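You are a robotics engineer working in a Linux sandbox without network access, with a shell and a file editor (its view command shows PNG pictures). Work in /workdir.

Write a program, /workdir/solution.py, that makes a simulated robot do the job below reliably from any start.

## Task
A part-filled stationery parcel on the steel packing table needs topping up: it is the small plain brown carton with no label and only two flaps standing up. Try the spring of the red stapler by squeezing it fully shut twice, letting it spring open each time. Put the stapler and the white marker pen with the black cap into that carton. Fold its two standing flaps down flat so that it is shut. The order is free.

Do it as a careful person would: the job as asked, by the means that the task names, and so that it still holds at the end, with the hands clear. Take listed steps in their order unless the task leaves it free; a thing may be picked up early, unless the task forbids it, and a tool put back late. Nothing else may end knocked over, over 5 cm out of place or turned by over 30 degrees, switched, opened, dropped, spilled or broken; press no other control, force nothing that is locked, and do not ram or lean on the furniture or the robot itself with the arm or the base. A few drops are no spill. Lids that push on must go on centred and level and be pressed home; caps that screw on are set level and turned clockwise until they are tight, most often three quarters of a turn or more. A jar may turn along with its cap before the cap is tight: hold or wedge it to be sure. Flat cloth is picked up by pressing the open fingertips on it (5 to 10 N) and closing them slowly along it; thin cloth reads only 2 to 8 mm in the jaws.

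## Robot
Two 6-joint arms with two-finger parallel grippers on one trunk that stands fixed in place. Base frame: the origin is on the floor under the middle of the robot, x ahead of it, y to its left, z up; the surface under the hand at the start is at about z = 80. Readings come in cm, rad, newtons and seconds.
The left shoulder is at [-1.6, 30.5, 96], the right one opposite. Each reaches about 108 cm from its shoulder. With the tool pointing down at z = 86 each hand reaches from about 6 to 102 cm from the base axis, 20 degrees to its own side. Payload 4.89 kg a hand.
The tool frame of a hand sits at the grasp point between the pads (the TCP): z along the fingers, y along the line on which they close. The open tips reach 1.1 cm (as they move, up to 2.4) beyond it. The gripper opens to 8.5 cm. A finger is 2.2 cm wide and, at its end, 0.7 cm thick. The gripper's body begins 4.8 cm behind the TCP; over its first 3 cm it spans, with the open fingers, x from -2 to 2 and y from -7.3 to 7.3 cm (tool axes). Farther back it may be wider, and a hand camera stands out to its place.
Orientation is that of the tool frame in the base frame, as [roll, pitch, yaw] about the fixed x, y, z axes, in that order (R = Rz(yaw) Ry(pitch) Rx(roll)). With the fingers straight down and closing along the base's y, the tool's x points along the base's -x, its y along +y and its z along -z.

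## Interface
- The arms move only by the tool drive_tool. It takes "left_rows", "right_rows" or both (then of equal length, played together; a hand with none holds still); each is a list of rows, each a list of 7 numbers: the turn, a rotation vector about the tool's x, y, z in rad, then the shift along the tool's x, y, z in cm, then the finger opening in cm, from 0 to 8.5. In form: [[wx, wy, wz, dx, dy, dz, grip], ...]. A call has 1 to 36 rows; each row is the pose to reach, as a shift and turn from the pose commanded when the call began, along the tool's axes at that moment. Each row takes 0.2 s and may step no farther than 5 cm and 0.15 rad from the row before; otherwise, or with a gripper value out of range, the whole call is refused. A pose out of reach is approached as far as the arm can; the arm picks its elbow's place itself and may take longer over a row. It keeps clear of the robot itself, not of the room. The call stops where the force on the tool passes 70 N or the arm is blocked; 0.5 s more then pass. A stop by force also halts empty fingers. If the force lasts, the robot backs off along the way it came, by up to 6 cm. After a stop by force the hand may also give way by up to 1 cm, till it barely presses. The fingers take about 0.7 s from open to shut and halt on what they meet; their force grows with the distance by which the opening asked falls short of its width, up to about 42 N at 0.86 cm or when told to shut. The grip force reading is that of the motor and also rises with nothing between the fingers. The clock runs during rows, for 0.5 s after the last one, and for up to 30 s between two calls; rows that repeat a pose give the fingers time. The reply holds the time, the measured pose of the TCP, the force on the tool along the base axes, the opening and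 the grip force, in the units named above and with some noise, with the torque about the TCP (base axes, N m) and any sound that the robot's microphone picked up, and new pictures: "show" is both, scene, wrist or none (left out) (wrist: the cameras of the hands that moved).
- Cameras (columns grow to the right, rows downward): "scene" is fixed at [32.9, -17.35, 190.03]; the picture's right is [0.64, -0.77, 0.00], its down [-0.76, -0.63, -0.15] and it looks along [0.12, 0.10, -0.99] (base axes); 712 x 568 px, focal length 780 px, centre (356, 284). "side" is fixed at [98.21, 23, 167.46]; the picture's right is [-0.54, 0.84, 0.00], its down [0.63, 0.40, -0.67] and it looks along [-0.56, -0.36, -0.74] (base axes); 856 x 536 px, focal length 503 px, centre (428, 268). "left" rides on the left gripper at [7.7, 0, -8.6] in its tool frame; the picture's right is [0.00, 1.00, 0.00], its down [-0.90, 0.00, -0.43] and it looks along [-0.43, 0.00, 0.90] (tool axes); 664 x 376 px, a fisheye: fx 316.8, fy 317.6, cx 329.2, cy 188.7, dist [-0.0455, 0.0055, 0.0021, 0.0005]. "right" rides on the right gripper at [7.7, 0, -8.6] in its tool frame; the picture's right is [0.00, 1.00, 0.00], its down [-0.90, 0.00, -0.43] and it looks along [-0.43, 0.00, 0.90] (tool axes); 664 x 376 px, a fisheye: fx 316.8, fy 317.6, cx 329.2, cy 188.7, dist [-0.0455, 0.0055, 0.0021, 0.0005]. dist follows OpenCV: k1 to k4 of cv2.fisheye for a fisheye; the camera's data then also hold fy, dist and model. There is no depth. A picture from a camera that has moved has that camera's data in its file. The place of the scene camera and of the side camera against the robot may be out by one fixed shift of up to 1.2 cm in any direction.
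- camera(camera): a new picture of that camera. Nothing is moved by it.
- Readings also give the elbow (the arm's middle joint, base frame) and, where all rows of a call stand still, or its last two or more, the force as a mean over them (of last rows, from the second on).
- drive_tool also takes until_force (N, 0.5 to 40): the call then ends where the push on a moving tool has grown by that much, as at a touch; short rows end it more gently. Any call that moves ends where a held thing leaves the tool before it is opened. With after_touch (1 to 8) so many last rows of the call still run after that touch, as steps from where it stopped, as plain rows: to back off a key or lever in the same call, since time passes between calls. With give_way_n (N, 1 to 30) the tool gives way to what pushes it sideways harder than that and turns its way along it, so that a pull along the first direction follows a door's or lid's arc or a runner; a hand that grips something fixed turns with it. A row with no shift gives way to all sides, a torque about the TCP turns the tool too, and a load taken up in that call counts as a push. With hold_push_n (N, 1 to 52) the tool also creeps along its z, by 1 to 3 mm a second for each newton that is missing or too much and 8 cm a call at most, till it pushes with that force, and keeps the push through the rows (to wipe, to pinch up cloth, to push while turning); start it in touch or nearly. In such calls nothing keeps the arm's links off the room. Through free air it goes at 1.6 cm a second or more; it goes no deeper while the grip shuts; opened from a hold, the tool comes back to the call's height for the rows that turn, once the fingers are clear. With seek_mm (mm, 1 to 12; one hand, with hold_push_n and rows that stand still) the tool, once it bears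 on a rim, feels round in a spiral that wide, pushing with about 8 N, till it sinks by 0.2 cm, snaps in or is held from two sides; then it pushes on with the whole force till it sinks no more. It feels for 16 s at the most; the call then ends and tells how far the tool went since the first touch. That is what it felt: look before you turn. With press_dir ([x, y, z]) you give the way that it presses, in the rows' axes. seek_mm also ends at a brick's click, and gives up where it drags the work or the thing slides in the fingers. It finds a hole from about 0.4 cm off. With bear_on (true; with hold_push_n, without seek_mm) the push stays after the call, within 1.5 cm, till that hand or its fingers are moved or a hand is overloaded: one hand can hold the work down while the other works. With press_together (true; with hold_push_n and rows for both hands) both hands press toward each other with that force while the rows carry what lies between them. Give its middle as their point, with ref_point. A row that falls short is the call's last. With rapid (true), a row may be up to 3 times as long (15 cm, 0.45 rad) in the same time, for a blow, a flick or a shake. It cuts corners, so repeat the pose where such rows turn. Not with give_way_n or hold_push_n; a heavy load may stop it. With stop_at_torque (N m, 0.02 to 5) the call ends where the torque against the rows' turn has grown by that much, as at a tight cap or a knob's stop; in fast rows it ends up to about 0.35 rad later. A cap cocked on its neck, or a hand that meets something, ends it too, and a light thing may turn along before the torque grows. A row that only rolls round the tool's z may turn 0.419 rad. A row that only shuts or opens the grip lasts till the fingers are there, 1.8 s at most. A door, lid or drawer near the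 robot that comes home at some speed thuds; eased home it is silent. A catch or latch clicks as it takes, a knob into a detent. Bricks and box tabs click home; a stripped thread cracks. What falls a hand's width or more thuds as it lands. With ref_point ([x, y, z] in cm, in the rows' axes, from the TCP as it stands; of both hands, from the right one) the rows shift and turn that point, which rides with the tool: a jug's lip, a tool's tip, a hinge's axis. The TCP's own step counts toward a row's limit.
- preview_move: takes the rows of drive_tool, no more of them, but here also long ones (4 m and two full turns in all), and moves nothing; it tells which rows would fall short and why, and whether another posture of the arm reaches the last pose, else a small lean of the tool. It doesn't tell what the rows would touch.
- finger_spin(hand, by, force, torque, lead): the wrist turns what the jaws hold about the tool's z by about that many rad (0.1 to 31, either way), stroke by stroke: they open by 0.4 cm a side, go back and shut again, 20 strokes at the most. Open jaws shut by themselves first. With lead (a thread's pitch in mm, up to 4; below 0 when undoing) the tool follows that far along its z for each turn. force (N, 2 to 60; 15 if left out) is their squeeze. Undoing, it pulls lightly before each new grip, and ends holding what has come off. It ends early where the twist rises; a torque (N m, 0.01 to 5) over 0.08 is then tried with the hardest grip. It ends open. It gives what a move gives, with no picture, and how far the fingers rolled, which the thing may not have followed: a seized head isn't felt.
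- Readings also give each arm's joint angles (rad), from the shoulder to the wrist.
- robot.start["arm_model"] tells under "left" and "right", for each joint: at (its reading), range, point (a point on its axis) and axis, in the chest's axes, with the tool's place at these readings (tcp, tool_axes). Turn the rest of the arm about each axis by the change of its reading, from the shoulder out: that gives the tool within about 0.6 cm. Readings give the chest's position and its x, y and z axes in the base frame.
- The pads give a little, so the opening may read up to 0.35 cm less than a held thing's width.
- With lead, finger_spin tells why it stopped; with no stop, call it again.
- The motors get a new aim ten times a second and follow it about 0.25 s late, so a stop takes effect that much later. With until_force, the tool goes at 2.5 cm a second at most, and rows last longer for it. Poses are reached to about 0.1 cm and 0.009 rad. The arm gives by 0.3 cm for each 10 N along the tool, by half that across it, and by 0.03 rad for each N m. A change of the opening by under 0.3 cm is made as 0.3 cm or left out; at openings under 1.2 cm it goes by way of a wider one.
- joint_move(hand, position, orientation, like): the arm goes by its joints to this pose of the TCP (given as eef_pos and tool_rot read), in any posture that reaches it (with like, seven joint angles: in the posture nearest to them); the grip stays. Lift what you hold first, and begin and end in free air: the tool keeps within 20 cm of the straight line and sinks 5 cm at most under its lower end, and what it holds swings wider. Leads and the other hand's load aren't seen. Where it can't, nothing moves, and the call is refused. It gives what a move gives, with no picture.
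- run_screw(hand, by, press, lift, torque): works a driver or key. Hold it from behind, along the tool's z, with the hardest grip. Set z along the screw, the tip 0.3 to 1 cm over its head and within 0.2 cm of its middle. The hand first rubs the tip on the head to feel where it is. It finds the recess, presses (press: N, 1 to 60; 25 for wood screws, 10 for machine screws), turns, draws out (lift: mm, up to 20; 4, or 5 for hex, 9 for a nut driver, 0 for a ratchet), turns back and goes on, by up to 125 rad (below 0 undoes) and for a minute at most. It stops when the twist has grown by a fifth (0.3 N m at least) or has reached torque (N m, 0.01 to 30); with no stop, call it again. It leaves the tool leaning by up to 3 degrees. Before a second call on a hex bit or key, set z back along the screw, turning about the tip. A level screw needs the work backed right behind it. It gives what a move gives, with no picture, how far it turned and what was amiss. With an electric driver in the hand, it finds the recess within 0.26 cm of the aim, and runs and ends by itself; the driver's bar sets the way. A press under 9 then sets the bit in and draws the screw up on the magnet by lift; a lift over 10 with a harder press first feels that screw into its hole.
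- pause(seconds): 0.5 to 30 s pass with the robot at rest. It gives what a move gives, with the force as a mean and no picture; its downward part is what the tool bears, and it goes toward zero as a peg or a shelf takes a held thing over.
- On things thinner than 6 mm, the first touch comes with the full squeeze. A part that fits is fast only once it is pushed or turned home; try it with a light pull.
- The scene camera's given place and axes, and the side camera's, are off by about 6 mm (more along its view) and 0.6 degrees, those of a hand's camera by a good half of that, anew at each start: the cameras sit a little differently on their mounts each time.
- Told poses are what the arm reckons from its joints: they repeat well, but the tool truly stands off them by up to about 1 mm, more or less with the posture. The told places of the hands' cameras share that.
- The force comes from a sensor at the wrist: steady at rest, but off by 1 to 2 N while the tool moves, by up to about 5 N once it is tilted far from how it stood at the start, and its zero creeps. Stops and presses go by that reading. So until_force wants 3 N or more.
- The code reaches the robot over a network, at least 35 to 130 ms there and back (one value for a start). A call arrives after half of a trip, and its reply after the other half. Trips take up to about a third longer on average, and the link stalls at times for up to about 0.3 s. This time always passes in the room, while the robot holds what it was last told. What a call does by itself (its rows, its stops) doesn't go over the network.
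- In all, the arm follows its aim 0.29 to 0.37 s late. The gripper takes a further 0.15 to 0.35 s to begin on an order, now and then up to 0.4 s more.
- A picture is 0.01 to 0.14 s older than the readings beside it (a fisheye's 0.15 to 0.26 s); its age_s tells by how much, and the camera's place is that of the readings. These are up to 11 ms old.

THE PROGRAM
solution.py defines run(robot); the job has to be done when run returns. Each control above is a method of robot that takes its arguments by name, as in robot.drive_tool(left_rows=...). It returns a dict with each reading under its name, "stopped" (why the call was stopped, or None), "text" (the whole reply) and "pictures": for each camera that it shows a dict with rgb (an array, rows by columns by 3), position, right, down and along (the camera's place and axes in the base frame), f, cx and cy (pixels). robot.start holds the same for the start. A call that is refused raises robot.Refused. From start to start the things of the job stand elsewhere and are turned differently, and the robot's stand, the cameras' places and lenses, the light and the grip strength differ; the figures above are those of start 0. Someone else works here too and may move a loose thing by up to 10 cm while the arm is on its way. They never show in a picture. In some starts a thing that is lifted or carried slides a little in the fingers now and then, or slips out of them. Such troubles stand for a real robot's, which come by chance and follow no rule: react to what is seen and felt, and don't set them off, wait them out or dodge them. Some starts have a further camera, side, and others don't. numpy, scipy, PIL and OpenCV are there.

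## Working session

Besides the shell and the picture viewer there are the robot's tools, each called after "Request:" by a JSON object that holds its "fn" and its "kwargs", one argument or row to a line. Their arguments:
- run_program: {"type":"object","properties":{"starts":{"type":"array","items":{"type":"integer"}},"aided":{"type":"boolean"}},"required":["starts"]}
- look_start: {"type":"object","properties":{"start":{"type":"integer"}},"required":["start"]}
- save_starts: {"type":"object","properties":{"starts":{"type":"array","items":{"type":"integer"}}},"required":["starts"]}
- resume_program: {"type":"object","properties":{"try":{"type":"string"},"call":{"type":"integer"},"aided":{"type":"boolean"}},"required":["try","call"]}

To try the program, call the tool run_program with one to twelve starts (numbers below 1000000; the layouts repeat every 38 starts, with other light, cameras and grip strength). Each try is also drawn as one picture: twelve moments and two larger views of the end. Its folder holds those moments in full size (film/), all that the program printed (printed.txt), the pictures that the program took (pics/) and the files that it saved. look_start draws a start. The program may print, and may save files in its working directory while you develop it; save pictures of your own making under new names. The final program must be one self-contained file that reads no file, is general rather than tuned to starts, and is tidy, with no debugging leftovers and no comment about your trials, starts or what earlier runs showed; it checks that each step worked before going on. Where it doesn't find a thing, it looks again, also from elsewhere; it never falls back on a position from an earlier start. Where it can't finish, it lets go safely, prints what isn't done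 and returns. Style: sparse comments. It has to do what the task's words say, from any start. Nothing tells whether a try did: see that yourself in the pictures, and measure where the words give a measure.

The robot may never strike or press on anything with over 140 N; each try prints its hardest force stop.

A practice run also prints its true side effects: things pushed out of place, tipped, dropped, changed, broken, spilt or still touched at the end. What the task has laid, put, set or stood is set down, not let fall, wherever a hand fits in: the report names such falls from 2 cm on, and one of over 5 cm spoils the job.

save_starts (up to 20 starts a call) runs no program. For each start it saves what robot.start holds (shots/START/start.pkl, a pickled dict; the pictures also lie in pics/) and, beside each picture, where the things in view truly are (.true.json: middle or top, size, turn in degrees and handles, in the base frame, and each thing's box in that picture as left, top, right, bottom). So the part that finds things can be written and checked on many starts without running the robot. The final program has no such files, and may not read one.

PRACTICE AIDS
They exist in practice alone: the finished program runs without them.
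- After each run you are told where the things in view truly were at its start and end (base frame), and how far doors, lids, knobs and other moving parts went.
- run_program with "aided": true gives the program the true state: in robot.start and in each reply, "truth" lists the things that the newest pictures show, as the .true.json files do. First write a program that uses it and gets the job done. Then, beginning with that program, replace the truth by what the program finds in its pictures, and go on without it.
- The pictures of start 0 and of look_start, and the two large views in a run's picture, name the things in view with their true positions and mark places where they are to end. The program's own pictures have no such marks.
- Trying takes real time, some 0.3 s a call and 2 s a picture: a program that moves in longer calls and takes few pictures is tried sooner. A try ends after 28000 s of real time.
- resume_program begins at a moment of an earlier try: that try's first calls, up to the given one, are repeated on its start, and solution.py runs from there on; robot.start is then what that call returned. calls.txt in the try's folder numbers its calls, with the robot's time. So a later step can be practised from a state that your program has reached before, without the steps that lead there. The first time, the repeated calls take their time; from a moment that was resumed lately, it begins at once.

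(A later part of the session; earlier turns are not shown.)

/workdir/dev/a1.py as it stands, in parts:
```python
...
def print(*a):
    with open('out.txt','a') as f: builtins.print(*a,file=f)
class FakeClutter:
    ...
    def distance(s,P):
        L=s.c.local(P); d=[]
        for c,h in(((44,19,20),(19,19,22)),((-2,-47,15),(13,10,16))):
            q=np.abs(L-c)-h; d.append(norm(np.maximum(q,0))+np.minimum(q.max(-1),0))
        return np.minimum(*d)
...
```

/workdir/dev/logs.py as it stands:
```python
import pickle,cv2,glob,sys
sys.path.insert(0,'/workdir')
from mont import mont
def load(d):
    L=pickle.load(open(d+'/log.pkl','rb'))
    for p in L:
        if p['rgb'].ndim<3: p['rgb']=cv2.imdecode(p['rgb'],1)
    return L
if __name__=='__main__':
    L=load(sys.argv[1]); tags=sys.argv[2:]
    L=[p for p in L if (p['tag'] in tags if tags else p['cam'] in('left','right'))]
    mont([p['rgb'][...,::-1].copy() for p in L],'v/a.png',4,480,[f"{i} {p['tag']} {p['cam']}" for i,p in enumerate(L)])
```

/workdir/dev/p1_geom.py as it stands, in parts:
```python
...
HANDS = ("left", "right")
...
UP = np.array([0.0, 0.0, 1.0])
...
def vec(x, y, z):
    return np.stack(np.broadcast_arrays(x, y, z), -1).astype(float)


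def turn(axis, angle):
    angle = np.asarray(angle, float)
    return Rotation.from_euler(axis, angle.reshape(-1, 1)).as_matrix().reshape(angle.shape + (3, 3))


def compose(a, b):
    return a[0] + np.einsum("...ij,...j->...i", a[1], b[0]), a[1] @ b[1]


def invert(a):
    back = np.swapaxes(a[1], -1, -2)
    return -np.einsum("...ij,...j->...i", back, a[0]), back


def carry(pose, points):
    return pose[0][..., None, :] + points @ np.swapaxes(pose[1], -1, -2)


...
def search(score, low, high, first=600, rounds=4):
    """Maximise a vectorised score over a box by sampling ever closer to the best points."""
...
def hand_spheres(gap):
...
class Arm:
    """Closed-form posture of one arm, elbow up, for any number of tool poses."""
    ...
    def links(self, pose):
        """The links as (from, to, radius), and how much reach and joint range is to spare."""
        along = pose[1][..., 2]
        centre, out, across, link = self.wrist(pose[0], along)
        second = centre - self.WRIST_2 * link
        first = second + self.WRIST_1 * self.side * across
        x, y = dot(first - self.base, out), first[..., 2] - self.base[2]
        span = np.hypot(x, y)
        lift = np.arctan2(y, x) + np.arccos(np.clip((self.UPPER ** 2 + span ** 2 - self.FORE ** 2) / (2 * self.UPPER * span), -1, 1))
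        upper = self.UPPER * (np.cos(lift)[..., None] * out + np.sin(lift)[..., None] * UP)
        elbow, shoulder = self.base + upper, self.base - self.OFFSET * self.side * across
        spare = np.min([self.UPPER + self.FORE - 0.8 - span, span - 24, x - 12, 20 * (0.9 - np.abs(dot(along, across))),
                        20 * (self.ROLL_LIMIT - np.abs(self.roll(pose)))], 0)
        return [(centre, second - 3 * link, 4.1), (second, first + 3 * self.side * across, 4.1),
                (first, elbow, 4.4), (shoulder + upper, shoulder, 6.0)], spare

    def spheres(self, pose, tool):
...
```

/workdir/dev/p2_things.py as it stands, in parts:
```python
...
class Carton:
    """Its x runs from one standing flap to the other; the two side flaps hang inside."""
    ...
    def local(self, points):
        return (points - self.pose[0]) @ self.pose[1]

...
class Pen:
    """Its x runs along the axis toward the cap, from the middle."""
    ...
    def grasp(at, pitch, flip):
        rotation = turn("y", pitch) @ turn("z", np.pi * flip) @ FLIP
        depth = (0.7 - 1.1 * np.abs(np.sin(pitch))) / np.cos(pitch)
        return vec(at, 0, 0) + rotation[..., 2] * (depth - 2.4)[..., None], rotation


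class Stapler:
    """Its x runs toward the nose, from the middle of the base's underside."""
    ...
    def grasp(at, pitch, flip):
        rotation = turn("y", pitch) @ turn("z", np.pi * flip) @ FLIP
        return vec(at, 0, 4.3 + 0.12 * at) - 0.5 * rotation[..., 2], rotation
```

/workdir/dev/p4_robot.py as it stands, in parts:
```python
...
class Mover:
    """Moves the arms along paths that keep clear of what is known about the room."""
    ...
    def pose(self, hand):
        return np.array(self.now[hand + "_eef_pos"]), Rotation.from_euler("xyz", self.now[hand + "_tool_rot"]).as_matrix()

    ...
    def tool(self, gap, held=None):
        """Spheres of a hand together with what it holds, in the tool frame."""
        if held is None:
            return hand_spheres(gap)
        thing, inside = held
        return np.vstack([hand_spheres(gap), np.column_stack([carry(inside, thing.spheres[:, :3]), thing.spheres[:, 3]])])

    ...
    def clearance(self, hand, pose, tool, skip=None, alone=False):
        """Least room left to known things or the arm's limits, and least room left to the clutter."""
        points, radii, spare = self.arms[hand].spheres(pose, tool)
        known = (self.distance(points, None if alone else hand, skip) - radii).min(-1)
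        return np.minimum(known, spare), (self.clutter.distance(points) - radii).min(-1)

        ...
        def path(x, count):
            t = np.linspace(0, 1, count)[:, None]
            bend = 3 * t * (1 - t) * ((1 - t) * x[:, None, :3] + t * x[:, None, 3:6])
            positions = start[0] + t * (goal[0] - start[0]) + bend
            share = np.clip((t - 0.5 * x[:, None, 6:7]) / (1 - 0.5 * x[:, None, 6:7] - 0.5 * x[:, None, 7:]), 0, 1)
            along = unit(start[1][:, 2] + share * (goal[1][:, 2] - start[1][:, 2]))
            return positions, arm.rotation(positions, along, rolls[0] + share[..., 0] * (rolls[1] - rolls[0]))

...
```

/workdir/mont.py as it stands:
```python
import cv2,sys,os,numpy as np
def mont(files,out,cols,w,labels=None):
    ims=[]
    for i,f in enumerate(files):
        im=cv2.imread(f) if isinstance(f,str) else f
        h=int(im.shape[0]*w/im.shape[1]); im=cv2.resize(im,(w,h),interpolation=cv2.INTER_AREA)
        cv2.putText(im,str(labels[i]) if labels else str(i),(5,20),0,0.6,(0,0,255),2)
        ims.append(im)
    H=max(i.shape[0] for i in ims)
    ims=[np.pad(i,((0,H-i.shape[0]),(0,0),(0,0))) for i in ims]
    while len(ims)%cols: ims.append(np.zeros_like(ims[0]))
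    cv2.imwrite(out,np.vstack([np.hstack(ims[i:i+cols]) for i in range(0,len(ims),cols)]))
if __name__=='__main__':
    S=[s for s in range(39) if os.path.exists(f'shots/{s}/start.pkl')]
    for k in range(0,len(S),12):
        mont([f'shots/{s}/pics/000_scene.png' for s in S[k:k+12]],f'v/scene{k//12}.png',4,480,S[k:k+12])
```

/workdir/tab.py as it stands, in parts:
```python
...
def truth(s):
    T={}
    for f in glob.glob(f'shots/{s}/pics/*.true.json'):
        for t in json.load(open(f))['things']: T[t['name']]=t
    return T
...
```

```bash
cd /workdir && for s in 13 16 7; do echo "== $s"; grep -B6 -A4 -E "MOVED|LOST|FAILED" runs/006_start$s/out.txt | cut -c1-200; done; grep -h -E "in-hand" runs/006_*/out.txt | awk '{print}' | cut -c1-80 | sort | uniq | head -60
```

```text
== 13
    truth marker pen [51.0, -25.0, 103.9] 34.0 -> [51.2, -25.0, 86.6] 34.0 14
placed [ 0.1  -0.06  0.1 ]
stapler [(0.84, 'left'), (1.08, 'left'), (0.74, 'right'), (0.95, 'right')]
   [ 1.31 -0.09 -2.58  0.55 -0.72 -0.48]
  route left [40.8  10.89 95.96] room 3.4 cpu 0.6
    truth stapler [42.0, 11.3, 81.6] 19.0 -> [43.5, 3.9, 81.6] -10.0 0
MOVED 2
stapler [(0.81, 'left'), (1.01, 'left'), (0.27, 'right'), (0.16, 'right')]
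   [ 2.   -0.06 -2.6   0.78 -0.59  0.73]
  route left [41.56  4.24 96.04] room 4.0 cpu 0.0
gap 3.52 25.6
== 16
  route right [ 55.7 -38.6 124. ] room 9.9 cpu 0.0
  route right [ 55.7 -38.6 124. ] room 13.7 cpu 0.0
marker [(-0.99, 'left'), (-0.99, 'left'), (0.2, 'right'), (0.31, 'right')]
   [-0.73  0.22 -0.71 -0.42 -0.17 -0.52]
  route right [61.28  8.41 93.78] room 4.8 cpu 0.0
    truth marker pen [61.2, 8.1, 80.9] -104.0 -> [59.4, 13.8, 80.9] -107.0 18
MOVED 2
marker [(-1.03, 'left'), (-0.96, 'left'), (0.38, 'right'), (0.37, 'right')]
   [ 0.57 -0.24  2.43  1.17  1.    0.69]
  route right [59.37 13.71 93.79] room 6.4 cpu 0.0
gap 1.69 41.7
== 7
marker [(-0.79, 'left'), (-0.34, 'left'), (0.34, 'right'), (0.73, 'right')]
   [-0.09  0.12  0.68 -0.85  0.3   1.  ]
  route right [64.05 -0.08 93.72] room 3.1 cpu 0.7
gap 1.67 43.3
    t=35 ['stopped in row 9 (right hand): the held thing left the tool; the commanded pose is now the measured one']
   lifted gap 0.0 in-hand shift [-1.16 -0.13 10.39] tilt 0
LOST
marker [(-0.04, 'left'), (-0.96, 'left'), (0.48, 'right'), (0.69, 'right')]
   [-0.61  0.15  0.56 -0.54  0.58  1.  ]
  route right [64.32 -0.62 93.74] room 7.7 cpu 0.0
gap 1.67 44.1
   above gap 1.63 in-hand shift [ 0.01 -0.13  0.02] tilt 15
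   above gap 1.64 in-hand shift [0.   0.14 0.13] tilt 16
   above gap 1.65 in-hand shift [0.14 0.04 0.15] tilt 18
   above gap 1.67 in-hand shift [-0.12 -0.1   0.02] tilt 12
   above gap 1.68 in-hand shift [-0.04  0.08  0.12] tilt 13
   above gap 1.68 in-hand shift [-0.08  0.17  0.14] tilt 13
   above gap 1.68 in-hand shift [-0.08 -0.16  0.12] tilt 14
   above gap 1.69 in-hand shift [-0.    0.14  0.14] tilt 24
   above gap 1.69 in-hand shift [-0.06  0.16  0.13] tilt 17
   above gap 1.69 in-hand shift [-0.18  0.15  0.4 ] tilt 15
   above gap 1.75 in-hand shift [-0.04 -0.06  0.1 ] tilt 14
   above gap 1.76 in-hand shift [-0.06  0.18  0.16] tilt 13
   above gap 3.51 in-hand shift [ 0.04 -0.04  0.09] tilt 0
   above gap 3.51 in-hand shift [-0.11  0.    0.25] tilt 2
   above gap 3.51 in-hand shift [-0.14  0.01  0.1 ] tilt 1
   above gap 3.52 in-hand shift [-0.    0.07  0.11] tilt 0
   above gap 3.52 in-hand shift [-0.01 -0.06  0.2 ] tilt 0
   above gap 3.52 in-hand shift [-0.14  0.02  0.37] tilt 2
   above gap 3.53 in-hand shift [ 0.   -0.04  0.14] tilt 1
   above gap 3.53 in-hand shift [-0.04 -0.02  0.08] tilt 0
   above gap 3.53 in-hand shift [-0.05 -0.03  0.15] tilt 0
   above gap 3.53 in-hand shift [-0.08  0.01  0.03] tilt 0
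   above gap 3.53 in-hand shift [-0.19  0.02  0.34] tilt 4
   lifted gap 0.0 in-hand shift [-0.85 -0.26  8.21] tilt 0
   lifted gap 0.0 in-hand shift [-1.16 -0.13 10.39] tilt 0
   lifted gap 1.64 in-hand shift [-0.02  0.06  0.07] tilt 0
   lifted gap 1.67 in-hand shift [-0.03 -0.12  0.01] tilt 0
   lifted gap 1.67 in-hand shift [-0.09 -0.08  0.06] tilt 1
   lifted gap 1.68 in-hand shift [-0.    0.12  0.01] tilt 0
   lifted gap 1.68 in-hand shift [-0.07  0.08  0.09] tilt 1
   lifted gap 1.68 in-hand shift [-0.11 -0.17  0.15] tilt 1
   lifted gap 1.68 in-hand shift [0.01 0.15 0.14] tilt 0
   lifted gap 1.69 in-hand shift [-0.06  0.13  0.07] tilt 2
   lifted gap 1.69 in-hand shift [-0.08  0.12  0.15] tilt 1
   lifted gap 1.69 in-hand shift [0.06 0.08 0.19] tilt 15
   lifted gap 1.75 in-hand shift [-0.01 -0.11  0.03] tilt 0
   lifted gap 1.76 in-hand shift [-0.06  0.14  0.14] tilt 0
   lifted gap 3.51 in-hand shift [ 0.04 -0.02  0.04] tilt 0
   lifted gap 3.51 in-hand shift [-0.   -0.07  0.11] tilt 0
   lifted gap 3.51 in-hand shift [-0.11 -0.05  0.09] tilt 0
   lifted gap 3.52 in-hand shift [ 0.02 -0.02  0.15] tilt 0
   lifted gap 3.52 in-hand shift [-0.    0.03  0.15] tilt 0
   lifted gap 3.52 in-hand shift [-0.03 -0.06  0.12] tilt 0
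   lifted gap 3.53 in-hand shift [ 0.03 -0.04  0.13] tilt 0
   lifted gap 3.53 in-hand shift [ 0.05 -0.03  0.16] tilt 0
   lifted gap 3.53 in-hand shift [-0.02 -0.04  0.09] tilt 0
   lifted gap 3.53 in-hand shift [-0.04 -0.02  0.17] tilt 0
   lifted gap 3.53 in-hand shift [0.02 0.05 0.19] tilt 0
```

```bash
cd /workdir && cat tab.py; python3 - <<'E'
import pickle,numpy as np
from tab import truth
for s in [i for i in range(39) if i!=6]:
    T=truth(s); st=pickle.load(open(f'shots/{s}/start.pkl','rb'))
    c=T.get('plain parcel carton',{}).get('centre'); a=T.get('stapler',{}); p=T.get('marker pen',{})
    print(s,c,T.get('plain parcel carton',{}).get('yaw'),'|',a.get('centre'),a.get('yaw'),'|',p.get('centre'),p.get('yaw'),list(st['pictures']).count('side'))
E
```

```text
import pickle,json,glob,os
import numpy as np
def truth(s):
    T={}
    for f in glob.glob(f'shots/{s}/pics/*.true.json'):
        for t in json.load(open(f))['things']: T[t['name']]=t
    return T
if __name__=='__main__':
  names=set()
  for s in sorted(int(x) for x in os.listdir('shots')):
    if not os.path.exists(f'shots/{s}/start.pkl'): continue
    d=pickle.load(open(f'shots/{s}/start.pkl','rb'))
    T=truth(s); names|=set(T)
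    c=T['plain parcel carton']; cc=np.array((c.get('centre') or c.get('top'))[:2])
    st=T['stapler'];p=T['marker pen']
    r=lambda v:np.round(v,1).tolist()
    print(s,len(d['pictures']),'C',r(cc),c['yaw'],'S',r(st['centre'][:2]),st['yaw'],r(st['centre'][:2]-cc),'P',r(p['centre'][:2]),p['yaw'],r(p['centre'][:2]-cc),'cam',r(d['pictures']['scene']['position']),int(d['pictures']['scene']['f']))
  print(names)
0 None -86.0 | [50.2, 3.0, 81.6] 63.0 | [61.7, 19.2, 80.9] 16.0 1
1 [50.7, -21.1, 90.1] -86.0 | [53.5, 20.6, 81.6] -86.0 | [67.8, -3.2, 80.9] 79.0 1
2 [55.7, -14.6, 90.1] -86.0 | [41.2, 30.2, 81.6] 27.0 | [64.6, 27.8, 80.9] 54.0 1
3 [50.7, -22.7, 90.1] -86.0 | [41.0, -1.7, 81.6] -74.0 | [56.2, 16.0, 80.9] 23.0 1
4 [50.7, -36.9, 90.1] -86.0 | [45.7, 2.3, 81.6] 113.0 | [58.7, -18.2, 80.9] -25.0 1
5 [50.7, -14.6, 90.1] -86.0 | [51.0, 12.5, 81.6] -20.0 | [67.5, 15.3, 80.9] 99.0 1
7 None -86.0 | [52.0, -5.4, 81.6] -38.0 | [64.1, -0.2, 80.9] 111.0 1
8 [45.7, -1.9, 90.1] -86.0 | [35.0, 29.9, 81.6] -13.0 | [55.6, 26.0, 80.9] 19.0 1
9 [50.7, -12.6, 90.1] -86.0 | [42.9, 8.9, 81.6] 91.0 | [52.0, 28.2, 80.9] -80.0 1
10 [54.5, -17.9, 90.1] -86.0 | [46.0, 14.4, 81.6] 145.0 | [61.2, 13.4, 80.9] 64.0 1
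11 [50.7, -0.4, 90.1] -86.0 | [60.8, 22.0, 81.6] 110.0 | [66.8, 38.5, 80.9] -143.0 1
12 [50.7, -33.5, 90.1] -86.0 | [39.3, 4.1, 81.6] 61.0 | [67.5, 7.7, 80.9] 135.0 1
13 None -86.0 | [42.0, 11.3, 81.6] 19.0 | [50.2, -4.8, 80.9] 9.0 1
14 None -86.0 | [37.5, 4.1, 81.6] -157.0 | [56.2, 20.1, 80.9] -171.0 1
15 None -86.0 | [44.7, 26.6, 81.6] 71.0 | [60.1, 13.0, 80.9] 34.0 1
16 None -86.0 | [55.5, -9.8, 81.6] -153.0 | [61.2, 8.1, 80.9] -104.0 1
17 [55.7, -0.5, 90.1] -86.0 | [50.8, 36.2, 81.6] -134.0 | [54.3, 48.8, 80.9] 9.0 1
18 [50.7, -8.7, 90.1] -86.0 | [44.1, 29.2, 81.6] -39.0 | [66.9, 30.7, 80.9] -86.0 1
19 [46.0, -18.9, 90.1] -84.0 | [36.7, -1.4, 81.6] -9.0 | [45.8, 13.3, 80.9] -50.0 1
20 [55.7, -9.3, 90.1] -86.0 | [49.1, 37.1, 81.6] 179.0 | [50.0, 10.4, 80.9] -177.0 1
21 [58.1, -22.9, 90.1] -86.0 | [55.4, 11.7, 81.6] 123.0 | [62.5, -3.4, 80.9] -29.0 1
22 [50.7, -22.0, 90.1] -86.0 | [54.7, 19.6, 81.6] 79.0 | [65.4, 7.2, 80.9] -119.0 1
23 None -86.0 | [44.8, 10.1, 81.6] 141.0 | [65.1, 8.0, 80.9] -39.0 1
24 None -86.0 | [44.9, 11.7, 81.6] -125.0 | [53.3, 23.6, 80.9] -17.0 1
25 None -86.0 | [36.7, -10.6, 81.6] -111.0 | [62.5, -5.3, 80.9] 43.0 1
26 [45.7, -4.4, 90.1] -86.0 | [31.5, 40.7, 81.6] 73.0 | [54.1, 31.3, 80.9] 109.0 1
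27 [53.7, -12.9, 90.1] -86.0 | [35.1, 10.1, 81.6] 156.0 | [53.3, 29.0, 80.9] -40.0 1
28 [50.7, -18.8, 90.1] -86.0 | [41.5, 24.3, 81.6] -89.0 | [64.0, 9.6, 80.9] -19.0 1
29 None -86.0 | [38.6, 4.1, 81.6] 92.0 | [47.8, -13.8, 80.9] 153.0 1
30 None -86.0 | [49.6, 28.7, 81.6] 134.0 | [72.5, 25.4, 80.9] 43.0 1
31 [45.7, -0.1, 90.1] -86.0 | [44.6, 26.1, 81.6] -37.0 | [49.1, 36.0, 80.9] -172.0 1
32 [55.6, -22.9, 90.1] -86.0 | [35.9, 12.9, 81.6] 35.0 | [59.2, 11.4, 80.9] 68.0 1
33 None -86.0 | [48.9, 7.8, 81.6] 154.0 | [67.7, 10.8, 80.9] -42.0 1
34 [50.7, -28.5, 90.1] -86.0 | [59.5, -4.5, 81.6] 96.0 | [65.0, 10.7, 80.9] 148.0 1
35 [50.7, 2.2, 90.1] -86.0 | [43.4, 41.0, 81.6] -26.0 | [67.3, 31.4, 80.9] 16.0 1
36 [50.7, -37.5, 90.1] -86.0 | [45.8, -10.6, 81.6] -87.0 | [54.5, -9.3, 80.9] -92.0 1
37 [50.7, 4.2, 90.1] -86.0 | [56.5, 50.9, 81.6] 147.0 | [68.1, 36.7, 80.9] -114.0 1
38 [55.7, -19.5, 90.1] -86.0 | [50.2, 3.0, 81.6] 63.0 | [61.7, 19.2, 80.9] 16.0 1
```

```bash
cd /workdir && python3 - <<'E'
from tab import truth
T=truth(36)
for k,v in T.items():
    if 'plain' in k or 'stapler' in k or 'marker' in k or 'tape' in k: print(k,{a:b for a,b in v.items() if a not in('name','box')})
print()
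A={}
import numpy as np
for s in (36,37,0,17,25,35,16):
    T=truth(s); c=T['plain parcel carton']; cc=np.array((c.get('centre') or c.get('top'))[:2])
    for k,v in T.items():
        p=v.get('centre') or v.get('top')
        if p and k not in A: A[k]=(np.round(np.array(p)-[*cc,0]).tolist(),v.get('size'),'c' if 'centre' in v else 't')
for k,v in A.items(): print(k,v)
E
cat runs/006_start36/printed.txt | tail -5; ls runs/006_start36
```

```text
stapler arm {'centre': [45.8, -10.7, 84.1], 'handles': [[45.6, -6.6, 85.6]], 'moves': 'turns', 'axis': [-1.0, -0.05, 0.0], 'pivot': [46.1, -16.5, 82.4], 'now': -0.0, 'shut_open': [0.0, 9.0]}
stapler {'centre': [45.8, -10.6, 81.6], 'size': [15.0, 3.8, 3.2], 'yaw': -87.0, 'tilt': 0, 'foot_top_z': [80.0, 83.2]}
plain parcel carton {'centre': [50.7, -37.5, 90.1], 'size': [19.4, 19.6, 20.2], 'yaw': -86.0, 'tilt': 0, 'foot_top_z': [80.0, 100.1]}
marker pen {'centre': [54.5, -9.3, 80.9], 'size': [13.5, 2.0, 1.8], 'yaw': -92.0, 'tilt': 0, 'foot_top_z': [80.0, 81.8]}
plain parcel carton front flap {'centre': [41.2, -38.2, 104.8], 'handles': [[41.3, -38.2, 108.2]], 'moves': 'turns', 'axis': [-0.08, 1.0, 0.0], 'pivot': [41.1, -38.2, 99.9], 'now': 1.7, 'shut_open': [90.0, -10.0]}
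plain parcel carton back flap {'centre': [60.0, -36.8, 104.8], 'handles': [[59.8, -36.8, 108.2]], 'moves': 'turns', 'axis': [0.08, -1.0, 0.0], 'pivot': [60.3, -36.8, 99.9], 'now': 3.4, 'shut_open': [90.0, -10.0]}
plain parcel carton right flap {'centre': [51.3, -46.0, 95.6], 'handles': [[51.3, -45.4, 92.4]], 'moves': 'turns', 'axis': [-1.0, -0.08, 0.0], 'pivot': [51.4, -47.0, 100.2], 'now': 168.0, 'shut_open': [90.0, -10.0]}
plain parcel carton left flap {'centre': [50.0, -29.0, 95.6], 'handles': [[50.1, -29.6, 92.4]], 'moves': 'turns', 'axis': [1.0, 0.08, 0.0], 'pivot': [50.0, -28.0, 100.2], 'now': 168.0, 'shut_open': [90.0, -10.0]}

stapler arm ([-5.0, 27.0, 84.0], None, 'c')
stapler ([-5.0, 27.0, 82.0], [15.0, 3.8, 3.2], 'c')
plain parcel carton ([0.0, 0.0, 90.0], [19.4, 19.6, 20.2], 'c')
marker pen ([4.0, 28.0, 81.0], [13.5, 2.0, 1.8], 'c')
plain parcel carton front flap ([-10.0, -1.0, 105.0], None, 'c')
plain parcel carton back flap ([9.0, 1.0, 105.0], None, 'c')
plain parcel carton right flap ([1.0, -8.0, 96.0], None, 'c')
long parcel carton left flap ([-2.0, -38.0, 105.0], None, 'c')
plain parcel carton left flap ([-1.0, 8.0, 96.0], None, 'c')
long parcel carton front flap ([-13.0, -48.0, 105.0], None, 'c')
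long parcel carton back flap ([9.0, -46.0, 105.0], None, 'c')
custard puff case front flap ([30.0, -31.0, 109.0], None, 'c')
brown tape roll ([0.0, 0.0, 83.0], [10.7, 10.7, 5.0], 'c')
half packed parcel carton left flap ([30.0, 63.0, 105.0], None, 'c')
calls.txt
film
film.png
log.pkl
out.txt
pics
printed.txt
solution.py
```

```bash
cd /workdir && python3 - <<'E'
from mont import mont
import glob
f=[sorted(glob.glob(f'shots/{s}/pics/*{c}.png'))[0] for s in (36,37) for c in ('scene','side')]
mont(f,'v/a.png',2,800,['36 scene','36 side','37 scene','37 side'])
E
```

```text
(no output)
```

View /workdir/v/a.png

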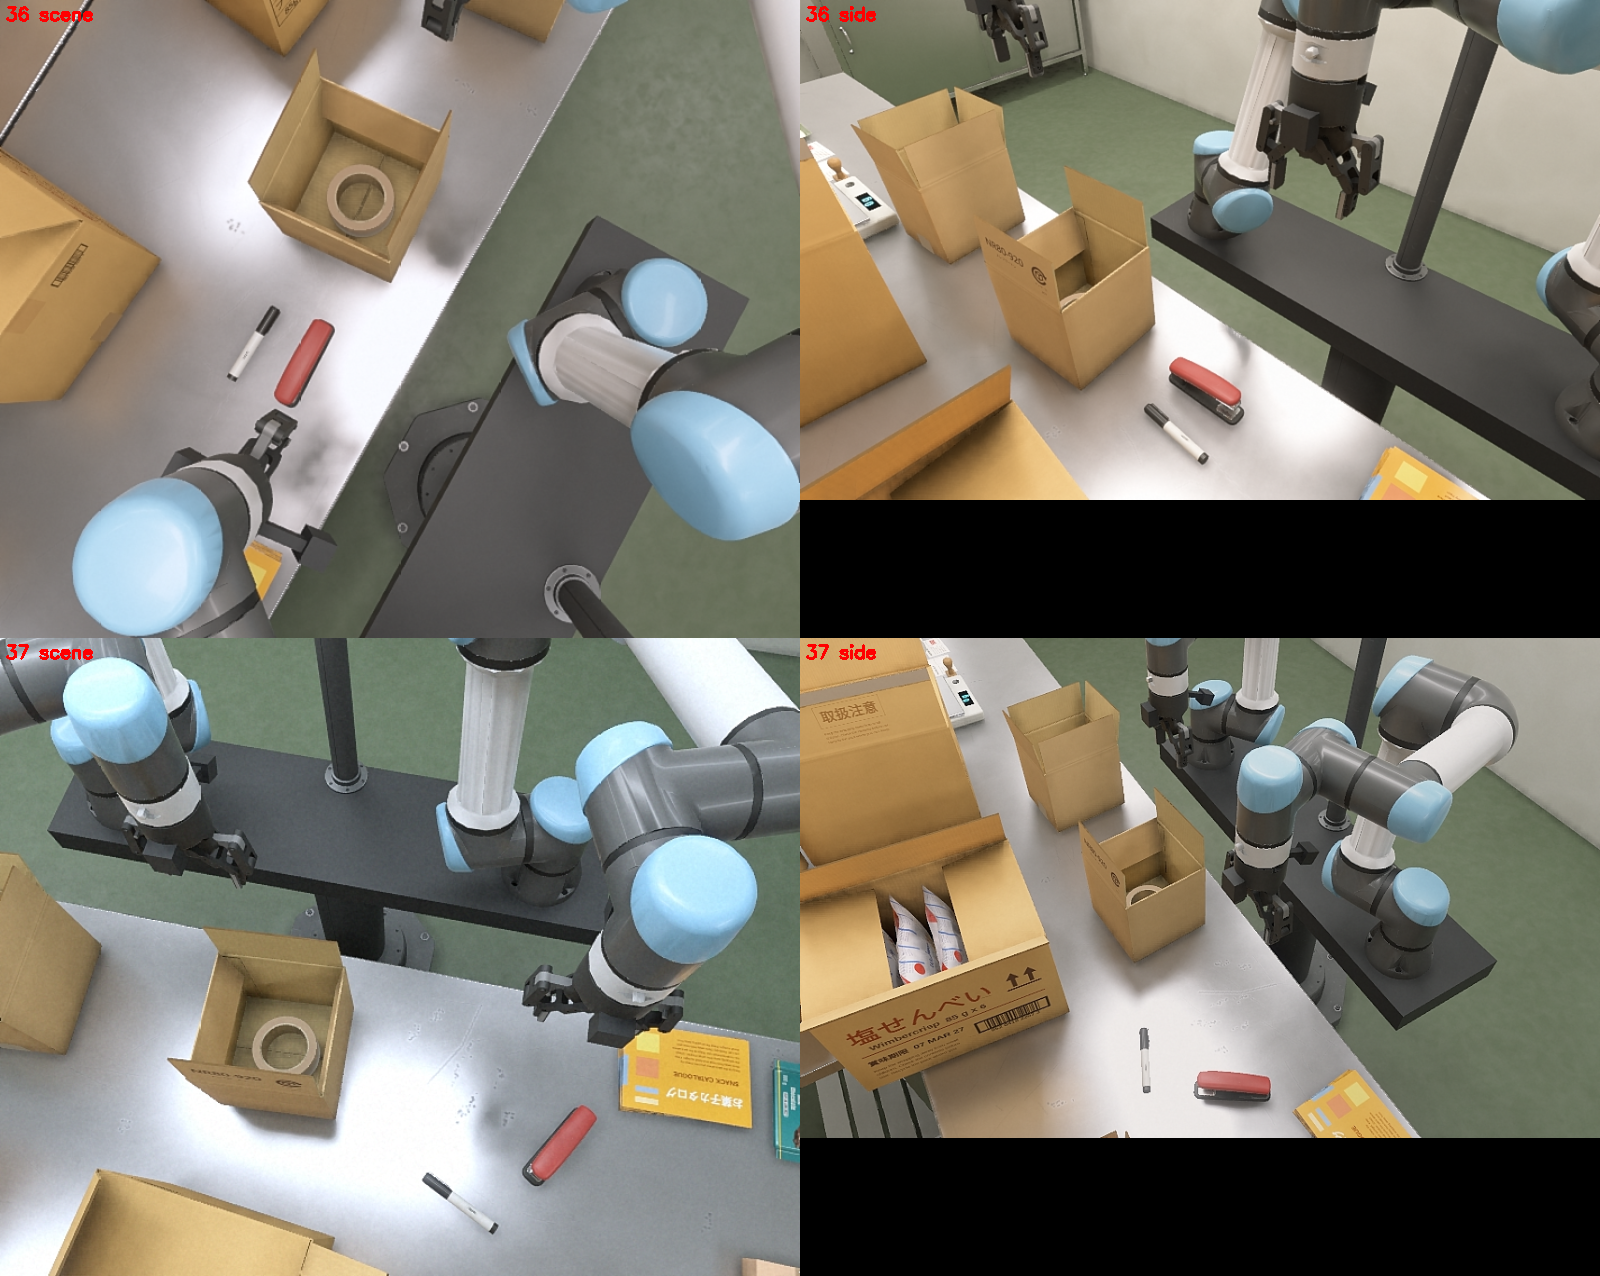

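```bash
cd /workdir && cat > dev/lib.py <<'E'
import sys,pickle
sys.path.insert(0,'/workdir'); sys.path.insert(0,'/workdir/dev')
import os
for _f in ('p1_geom','p2_things','p3_vision','p4_robot'):
    if os.path.exists(f'/workdir/dev/{_f}.py'): exec(compile(open(f'/workdir/dev/{_f}.py').read(),f'/workdir/dev/{_f}.py','exec'))
np.set_printoptions(precision=2, suppress=True, linewidth=160)
from logs import load
from mont import mont
from tab import truth
def start(s): return pickle.load(open(f'/workdir/shots/{s}/start.pkl','rb'))
def tcarton(T):
    f,b=T['plain parcel carton front flap'],T['plain parcel carton back flap']
    c=(np.array(f['pivot'])+b['pivot'])/2; d=np.array(b['pivot'])-f['pivot']
    return Carton(c[0],c[1],np.arctan2(d[1],d[0]),np.radians([f['now'],b['now']]))
def rpose(r,hand): return np.array(r[hand+'_eef_pos']),Rotation.from_euler('xyz',r[hand+'_tool_rot']).as_matrix()
E
python3 - <<'E'
import sys; sys.path.insert(0,'dev')
from lib import *
L=load('runs/006_start36'); st=start(36); c=tcarton(truth(36)); arm=Arm(st,'right')
p=[q for q in L if q['tag']=='down'][0]; r=p['read']; pose=rpose(r,'right')
print(pose, r['right_joint angles'], r['right_elbow'])
links,spare=arm.links(pose)
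for a,b,rad in links:
    P=np.linspace(a,b,200); d=c.distance(P); print(c.local(a),c.local(b),rad,'min axis dist %.2f at %.2f'%(d.min(),d.argmin()/200))
pts,rad,_=arm.spheres(pose,hand_spheres(1.7)); d=c.distance(pts)-rad; print(np.sort(d)[:5],c.local(pts[np.argsort(d)[:5]]))
for k in ('plain parcel carton front flap','plain parcel carton back flap','plain parcel carton'): print(p['truth'][k])
print(st['arm_model']['right'])
E
python3 - <<'E'
import sys; sys.path.insert(0,'/workdir')
from mont import mont
import glob
f=sorted(glob.glob('/workdir/runs/006_start36/film/*'))
print(f)
mont(f[2:6],'/workdir/v/a.png',2,800,[x[-12:] for x in f[2:6]])
E
```

```text
(array([ 49.44, -36.11,  88.84]), array([[-0.78, -0.58, -0.25],
       [-0.62,  0.78,  0.1 ],
       [ 0.14,  0.23, -0.96]])) [-0.202, 0.154, 0.0, 2.051, 1.941, 1.525, -0.864] [12.5, -42.6, 137.99]
[ 4.64 -1.27 32.18] [-7.44  2.13 35.57] 4.1 min axis dist 4.88 at 0.00
[-4.65  1.35 34.79] [ -8.91 -13.77  34.79] 4.1 min axis dist 5.18 at 0.76
[ -8.1  -10.88  34.79] [-38.69  -2.99  58.  ] 4.4 min axis dist 5.23 at 0.00
[-35.06   9.91  58.  ] [-41.29  11.66  16.  ] 6.0 min axis dist 29.44 at 0.57
[0.67 0.78 0.83 1.11 1.16] [[  4.23  -1.08  30.54]
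 [  4.64  -1.27  32.18]
 [ -8.1  -10.88  34.79]
 [ -8.06 -10.74  34.79]
 [  4.83  -1.36  32.95]]
{'name': 'plain parcel carton front flap', 'centre': [40.9, -38.3, 104.8], 'handles': [[41.2, -38.3, 108.2]], 'moves': 'turns', 'axis': [-0.07, 1.0, 0.0], 'pivot': [40.5, -38.3, 99.9], 'now': 6.7, 'shut_open': [90.0, -10.0]}
{'name': 'plain parcel carton back flap', 'centre': [59.3, -37.0, 105.3], 'handles': [[59.0, -37.0, 108.7]], 'moves': 'turns', 'axis': [0.07, -1.0, 0.0], 'pivot': [59.7, -36.9, 100.5], 'now': 3.4, 'shut_open': [90.0, -10.0]}
{'name': 'plain parcel carton', 'centre': [50.4, -37.6, 90.4], 'size': [19.4, 19.6, 20.2], 'yaw': -86.0, 'tilt': 2, 'foot_top_z': [80.0, 100.7]}
{'at': [-0.59586, -0.22777, 0.0, 1.42471, 1.19817, 1.57167, -0.59655], 'range': [[-2.96706, 2.96706], [-1.65806, 1.95477], [0.0, 0.0], [0.03491, 2.86234], [-1.15192, 4.76475], [-2.96706, 2.96706], [-3.05433, 3.05433]], 'point': [[6.0, -42.0, 0.0], [13.74, -30.58, 0.0], [13.74, -30.58, 0.0], [-1.55, -36.03, 41.4], [28.65, -56.51, 55.72], [35.78, -46.0, 55.72], [44.06, -51.63, 45.73]], 'axis': [[0.0, 0.0, 1.0], [0.5612, 0.8277, 0.0], [0.0, 0.0, 0.0], [0.5612, 0.8277, 0.0], [-0.5612, -0.8277, 0.0], [-0.8277, 0.5612, -0.0012], [0.0004, -0.0014, -1.0]], 'slides': [False, False, False, False, False, False, False], 'tcp': [44.07, -51.65, 31.53], 'tool_axes': [[-1.0, -0.0007, -0.0004], [-0.0007, 1.0, -0.0014], [0.0004, -0.0014, -1.0]]}
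['/workdir/runs/006_start36/film/00_0s.png', '/workdir/runs/006_start36/film/01_15s.png', '/workdir/runs/006_start36/film/02_32s.png', '/workdir/runs/006_start36/film/03_48s.png', '/workdir/runs/006_start36/film/04_60s.png', '/workdir/runs/006_start36/film/05_65s.png', '/workdir/runs/006_start36/film/06_88s.png', '/workdir/runs/006_start36/film/07_99s.png', '/workdir/runs/006_start36/film/08_109s.png', '/workdir/runs/006_start36/film/09_129s.png', '/workdir/runs/006_start36/film/10_156s.png', '/workdir/runs/006_start36/film/11_156s.png']
```

```bash
cd /workdir && python3 - <<'E'
import sys; sys.path.insert(0,'dev')
from lib import *
for s in (1,4,7,11,13,16,19,23,26,30,36,37):
    L=load(f'runs/006_start{s}'); st=start(s); c=tcarton(truth(s))
    for p in [q for q in L if q['tag']=='down']:
        hand=p['cam']; arm=Arm(st,hand); pose=rpose(p['read'],hand)
        links,spare=arm.links(pose); o=[]
        for a,b,rad in links[:3]:
            P=np.linspace(a,b,100); d=c.distance(P); o.append('%.1f@%.2f'%(d.min(),d.argmin()/100))
        T=p['truth']
        print(s,hand,o,'spare %.1f'%spare,'first',c.local(links[2][0]),T['plain parcel carton front flap']['now'],T['plain parcel carton back flap']['now'])
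E
grep -h "leant\|press" runs/006_*/out.txt | cut -c1-100 | sort | uniq -c | sort -rn | head -3
python3 - <<'E'
import sys; sys.path.insert(0,'/workdir')
from mont import mont
f=['/workdir/runs/006_start36/film/03_48s.png','/workdir/runs/006_start7/film/04_60s.png']
import glob
mont(f[:1],'/workdir/v/a.png',1,1100,['36'])
E
```

```text
1 left ['5.6@0.99', '5.9@0.00', '6.5@0.00'] spare 8.2 first [ 4.56 11.63 34.19] 1.7 3.4
1 left ['5.6@0.99', '6.6@0.00', '8.9@0.00'] spare 10.8 first [ 4.27 15.32 35.09] 1.7 3.4
4 left ['5.9@0.00', '8.2@0.00', '13.1@0.00'] spare 5.0 first [ 7.15 22.98 28.87] 1.7 3.4
4 right ['5.4@0.66', '5.6@0.00', '6.7@0.00'] spare 13.8 first [-13.18  -8.81  35.32] 1.7 3.4
7 right ['5.1@0.00', '5.2@0.67', '5.6@0.00'] spare 16.9 first [ -7.79 -12.12  34.69] 0.8 3.4
7 right ['6.5@0.00', '7.1@0.90', '7.2@0.00'] spare 14.9 first [-6.47 -8.56 36.46] 0.7 3.4
11 left ['5.7@0.00', '6.6@0.00', '7.2@0.00'] spare 14.7 first [ 3.39 10.9  34.23] 1.7 3.4
11 left ['6.5@0.00', '8.8@0.00', '9.0@0.00'] spare 17.8 first [ 3.57 11.84 36.77] 1.7 3.4
13 left ['4.9@0.00', '7.1@0.00', '13.2@0.00'] spare 11.3 first [ 5.66 22.77 29.2 ] 1.7 3.4
13 left ['5.4@0.89', '5.5@0.00', '11.3@0.00'] spare 12.9 first [ 1.73 16.74 35.15] 1.7 3.4
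16 right ['5.2@0.00', '5.0@0.70', '5.2@0.00'] spare 17.4 first [ -8.74 -11.63  34.68] 0.5 3.4
16 right ['6.2@0.95', '5.8@0.74', '5.9@0.00'] spare 16.5 first [ -9.54 -10.65  35.61] 1.6 3.4
19 left ['5.3@0.78', '5.3@0.00', '12.5@0.00'] spare 12.5 first [ 5.96 22.12 29.25] 12.8 3.4
19 left ['5.3@0.83', '5.3@0.00', '10.1@0.00'] spare 17.4 first [ 3.14 16.42 34.84] 12.8 3.4
23 left ['5.2@0.94', '5.6@0.00', '14.4@0.00'] spare 10.3 first [ 3.13 23.08 29.43] 1.7 3.4
23 right ['6.8@0.67', '6.9@0.09', '7.4@0.00'] spare 6.7 first [ -7.85 -12.12  36.73] 1.7 3.4
26 left ['6.6@0.97', '6.9@0.00', '8.8@0.00'] spare 17.0 first [ 3.25 13.61 35.34] 1.7 3.4
30 left ['5.7@0.99', '6.2@0.00', '6.9@0.00'] spare 9.3 first [ 4.3  12.41 34.24] 1.7 3.4
30 right ['6.0@0.91', '6.3@0.00', '8.1@0.00'] spare 17.5 first [ -5.33 -13.74  35.73] 1.7 3.4
36 right ['4.9@0.00', '5.2@0.75', '5.2@0.00'] spare 17.1 first [ -8.1  -10.88  34.79] 6.7 3.4
36 right ['4.7@0.00', '6.5@0.89', '6.6@0.00'] spare 14.0 first [-6.3  -8.97 35.67] 6.4 -15.0
37 left ['5.4@0.00', '6.5@0.00', '9.2@0.00'] spare 17.5 first [ 2.04 13.99 34.29] 1.7 3.4
37 left ['5.5@0.97', '6.0@0.00', '12.0@0.02'] spare 16.6 first [-0.28 15.78 35.24] 1.7 3.4
      1     t=99 ['hardest press of base, trunk or arm so far: 52 N']
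      1     t=99 ['hardest press of base, trunk or arm so far: 47 N']
      1     t=97 ['hardest press of base, trunk or arm so far: 52 N']
```

View /workdir/v/a.png

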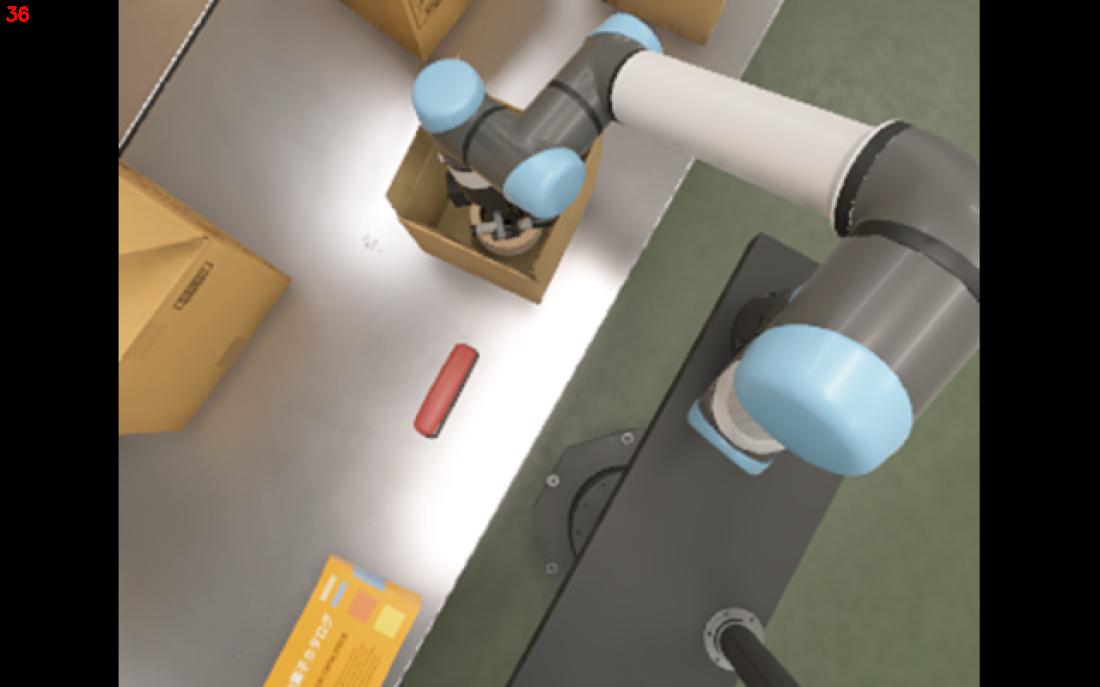

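```bash
cd /workdir && sed -i 's/(centre, second - 3 \* link, 4.1), (second, first + 3 \* self.side \* across, 4.1),/(centre, second - 3 * link, 4.4), (second, first + 3 * self.side * across, 4.4),/; s/(first, elbow, 4.4)/(first, elbow, 6.0)/' dev/p1_geom.py && cat > dev/b1.py <<'E'
import sys; sys.path.insert(0,'/workdir/dev')
from lib import *
class R: pass
def mover(s):
    r=R(); r.start=start(s); m=Mover(r); T=truth(s); m.carton=tcarton(T); return m,T
def berth(s,thing,x):
    yaw,along,across,lean=x.T
    Rm=turn('z',yaw)
    p=vec(*s.carton.roll,Carton.ROLL_TOP+thing.rest)+Rm[...,0]*along[...,None]+Rm[...,1]*(np.sign(across)*np.interp(np.abs(across),(0,1),thing.lane))[...,None]
    return compose(s.carton.pose,(p,Rm@turn('x',lean)))
class C0:
    def distance(s,P): return np.full(P.shape[:-1],99.)
def fit_in(s,hand,thing,x,inside,gap,lane=True):
    place=berth(s,thing,x); p,Rm=compose(place,invert(inside)); p=p+0.3*UP
    rise=np.array([0,3,6,10,16.5])[:,None]*UP
    known,cl=s.clearance(hand,(p[:,None]+rise,np.broadcast_to(Rm[:,None],(len(p),len(rise),3,3))),s.tool(gap+thing.release),thing,alone=True)
    own=s.distance(carry(place,thing.spheres[:,:3])[:,None]+rise[:,None],None,thing)-thing.spheres[:,3]
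    v=np.minimum(known.min(-1),own.min((1,2)))
    if thing is Pen and lane:
        off=np.abs(np.arcsin(np.abs(np.sin(x[:,0])))-0.62); v=v-8*np.maximum(off-0.1,0)
    return v
if __name__=='__main__':
  for s in (16,36,7,25,12,34,3,0,37):
    m,T=mover(s); m.clutter=C0(); print(s,m.carton.pose[0][:2])
    for hand in HANDS:
        o=[]
        for lean,pitch in ((.26,.3),(.45,0.01),(.45,.3),(.45,.5)):
            def score(x): return fit_in(m,hand,Pen,x[:,2:],invert(Pen.grasp(x[:,0],x[:,1],0)),1.7)
            x,v=search(score,[-3.5,-pitch,-np.pi,-1.5,-1,-lean],[3.5,pitch,np.pi,1.5,1,lean],2500,6); o.append(v)
        def score(x): return fit_in(m,hand,Stapler,x[:,2:],invert(Stapler.grasp(x[:,0],x[:,1],0)),3.5)
        x2,v2=search(score,[-2,-.3,-np.pi,-1.5,-1,0],[2,.3,np.pi,1.5,1,0],2500,6)
        print('  ',hand,np.array(o),x,'stapler %.2f'%v2,x2)
E
time python3 dev/b1.py
```

```text
16 [ 55.7 -38.6]
   left [-0.9  -0.52  0.25  0.87] [ 3.38 -0.39 -0.7  -0.53 -0.33 -0.36] stapler 0.04 [2.   0.3  2.04 0.34 0.09 0.  ]
   right [0.46 0.3  0.14 0.38] [-2.34  0.1   0.62 -0.05  0.52  0.39] stapler 1.33 [-1.99  0.11 -0.62 -0.7  -0.52  0.  ]
36 [ 50.7 -37.5]
   left [0.46 0.41 1.2  1.33] [ 3.05 -0.35 -2.44 -0.87  0.3   0.33] stapler 0.30 [ 1.9   0.3   2.05 -1.12 -0.99  0.  ]
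   right [0.15 0.33 0.4  0.4 ] [-3.07  0.06  0.62  0.9   0.7   0.39] stapler 1.56 [ 1.42 -0.3   2.46  0.21  0.17  0.  ]
7 [ 55.7 -34.5]
   left [-0.86  0.23  1.21  1.  ] [ 0.84 -0.2  -0.69 -0.62 -0.8  -0.35] stapler 0.28 [ 1.85  0.29  2.04 -0.71 -0.65  0.  ]
   right [0.41 0.4  0.6  0.55] [ 1.04 -0.05 -2.52 -0.03 -0.88 -0.37] stapler 1.66 [ 1.4  -0.26  2.45 -0.07 -0.01  0.  ]
25 [ 50.7 -35.7]
   left [1.38 0.57 1.42 1.4 ] [ 3.13 -0.38 -2.47 -0.76  0.21  0.29] stapler 0.40 [-0.43 -0.3  -2.08  1.08 -0.88  0.  ]
   right [0.24 0.5  0.61 0.54] [-2.91  0.1   0.62  0.36  1.    0.39] stapler 1.67 [ 1.2  -0.3   2.46  0.55  0.16  0.  ]
12 [ 50.7 -33.5]
   left [1.05 0.99 1.42 1.35] [-0.03 -0.15 -2.61 -0.35  0.64  0.23] stapler 0.83 [-0.06 -0.3  -2.22  1.23 -0.74  0.  ]
   right [0.31 0.47 0.71 0.71] [ 3.04 -0.35  2.44  0.27  0.11  0.07] stapler 1.70 [ 1.1  -0.27  2.46  0.32  0.1   0.  ]
34 [ 50.7 -28.5]
   left [1.41 1.23 1.27 1.46] [ 3.5  -0.37 -2.44 -0.84  0.02  0.27] stapler 1.42 [-0.44 -0.18 -2.45  1.03 -0.19  0.  ]
   right [0.93 0.55 0.9  0.95] [-2.29  0.15  0.66 -0.46  0.37  0.3 ] stapler 1.75 [ 1.01 -0.24  2.48  0.14 -0.02  0.  ]
3 [ 50.7 -22.7]
   left [1.35 1.1  1.13 1.23] [-0.12 -0.13 -2.42  0.8  -0.39 -0.2 ] stapler 1.86 [ 0.66 -0.14 -2.48 -0.69  0.24  0.  ]
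   right [1.15 0.58 0.99 1.05] [ 0.28 -0.17  2.42  1.23  0.47  0.2 ] stapler 1.87 [ 1.07 -0.2  -2.5  -0.51  0.18  0.  ]
0 [ 55.7 -19.5]
   left [1.27 1.12 1.31 1.4 ] [-1.96  0.15  0.67 -0.72  0.14  0.2 ] stapler 1.73 [ 1.31 -0.29 -2.46  0.31 -0.12  0.  ]
   right [1.35 0.56 1.43 1.32] [-2.59  0.21 -0.68 -0.79 -0.14 -0.21] stapler 1.86 [ 0.66 -0.17 -2.52 -0.37  0.23  0.  ]
37 [50.7  4.2]
   left [1.35 1.3  1.35 1.38] [ 2.81 -0.34  2.51 -0.7  -0.09 -0.27] stapler 1.74 [-0.24 -0.14  2.58  0.08 -0.3   0.  ]
   right [1.24 1.16 1.29 1.24] [-1.64 -0.01  2.44  0.85  0.6   0.27] stapler 1.83 [ 0.01 -0.1  -2.52 -0.48  0.29  0.  ]
real	0m14.492s
user	0m13.006s
sys	0m1.624s
```

```bash
cd /workdir && python3 - <<'E'
import sys; sys.path.insert(0,'dev')
from lib import *
ims=[];lab=[]
for s in (1,4,7,11,13,16,19,23,26,30,36,37):
    L=load(f'runs/006_start{s}'); p=[q for q in L if q['tag']=='carton'][s%2]
    ims.append(p['rgb'][...,::-1].copy()); lab.append(f'{s} {p["cam"]}')
mont(ims,'v/a.png',3,600,lab)
E
```

```text
(no output)
```

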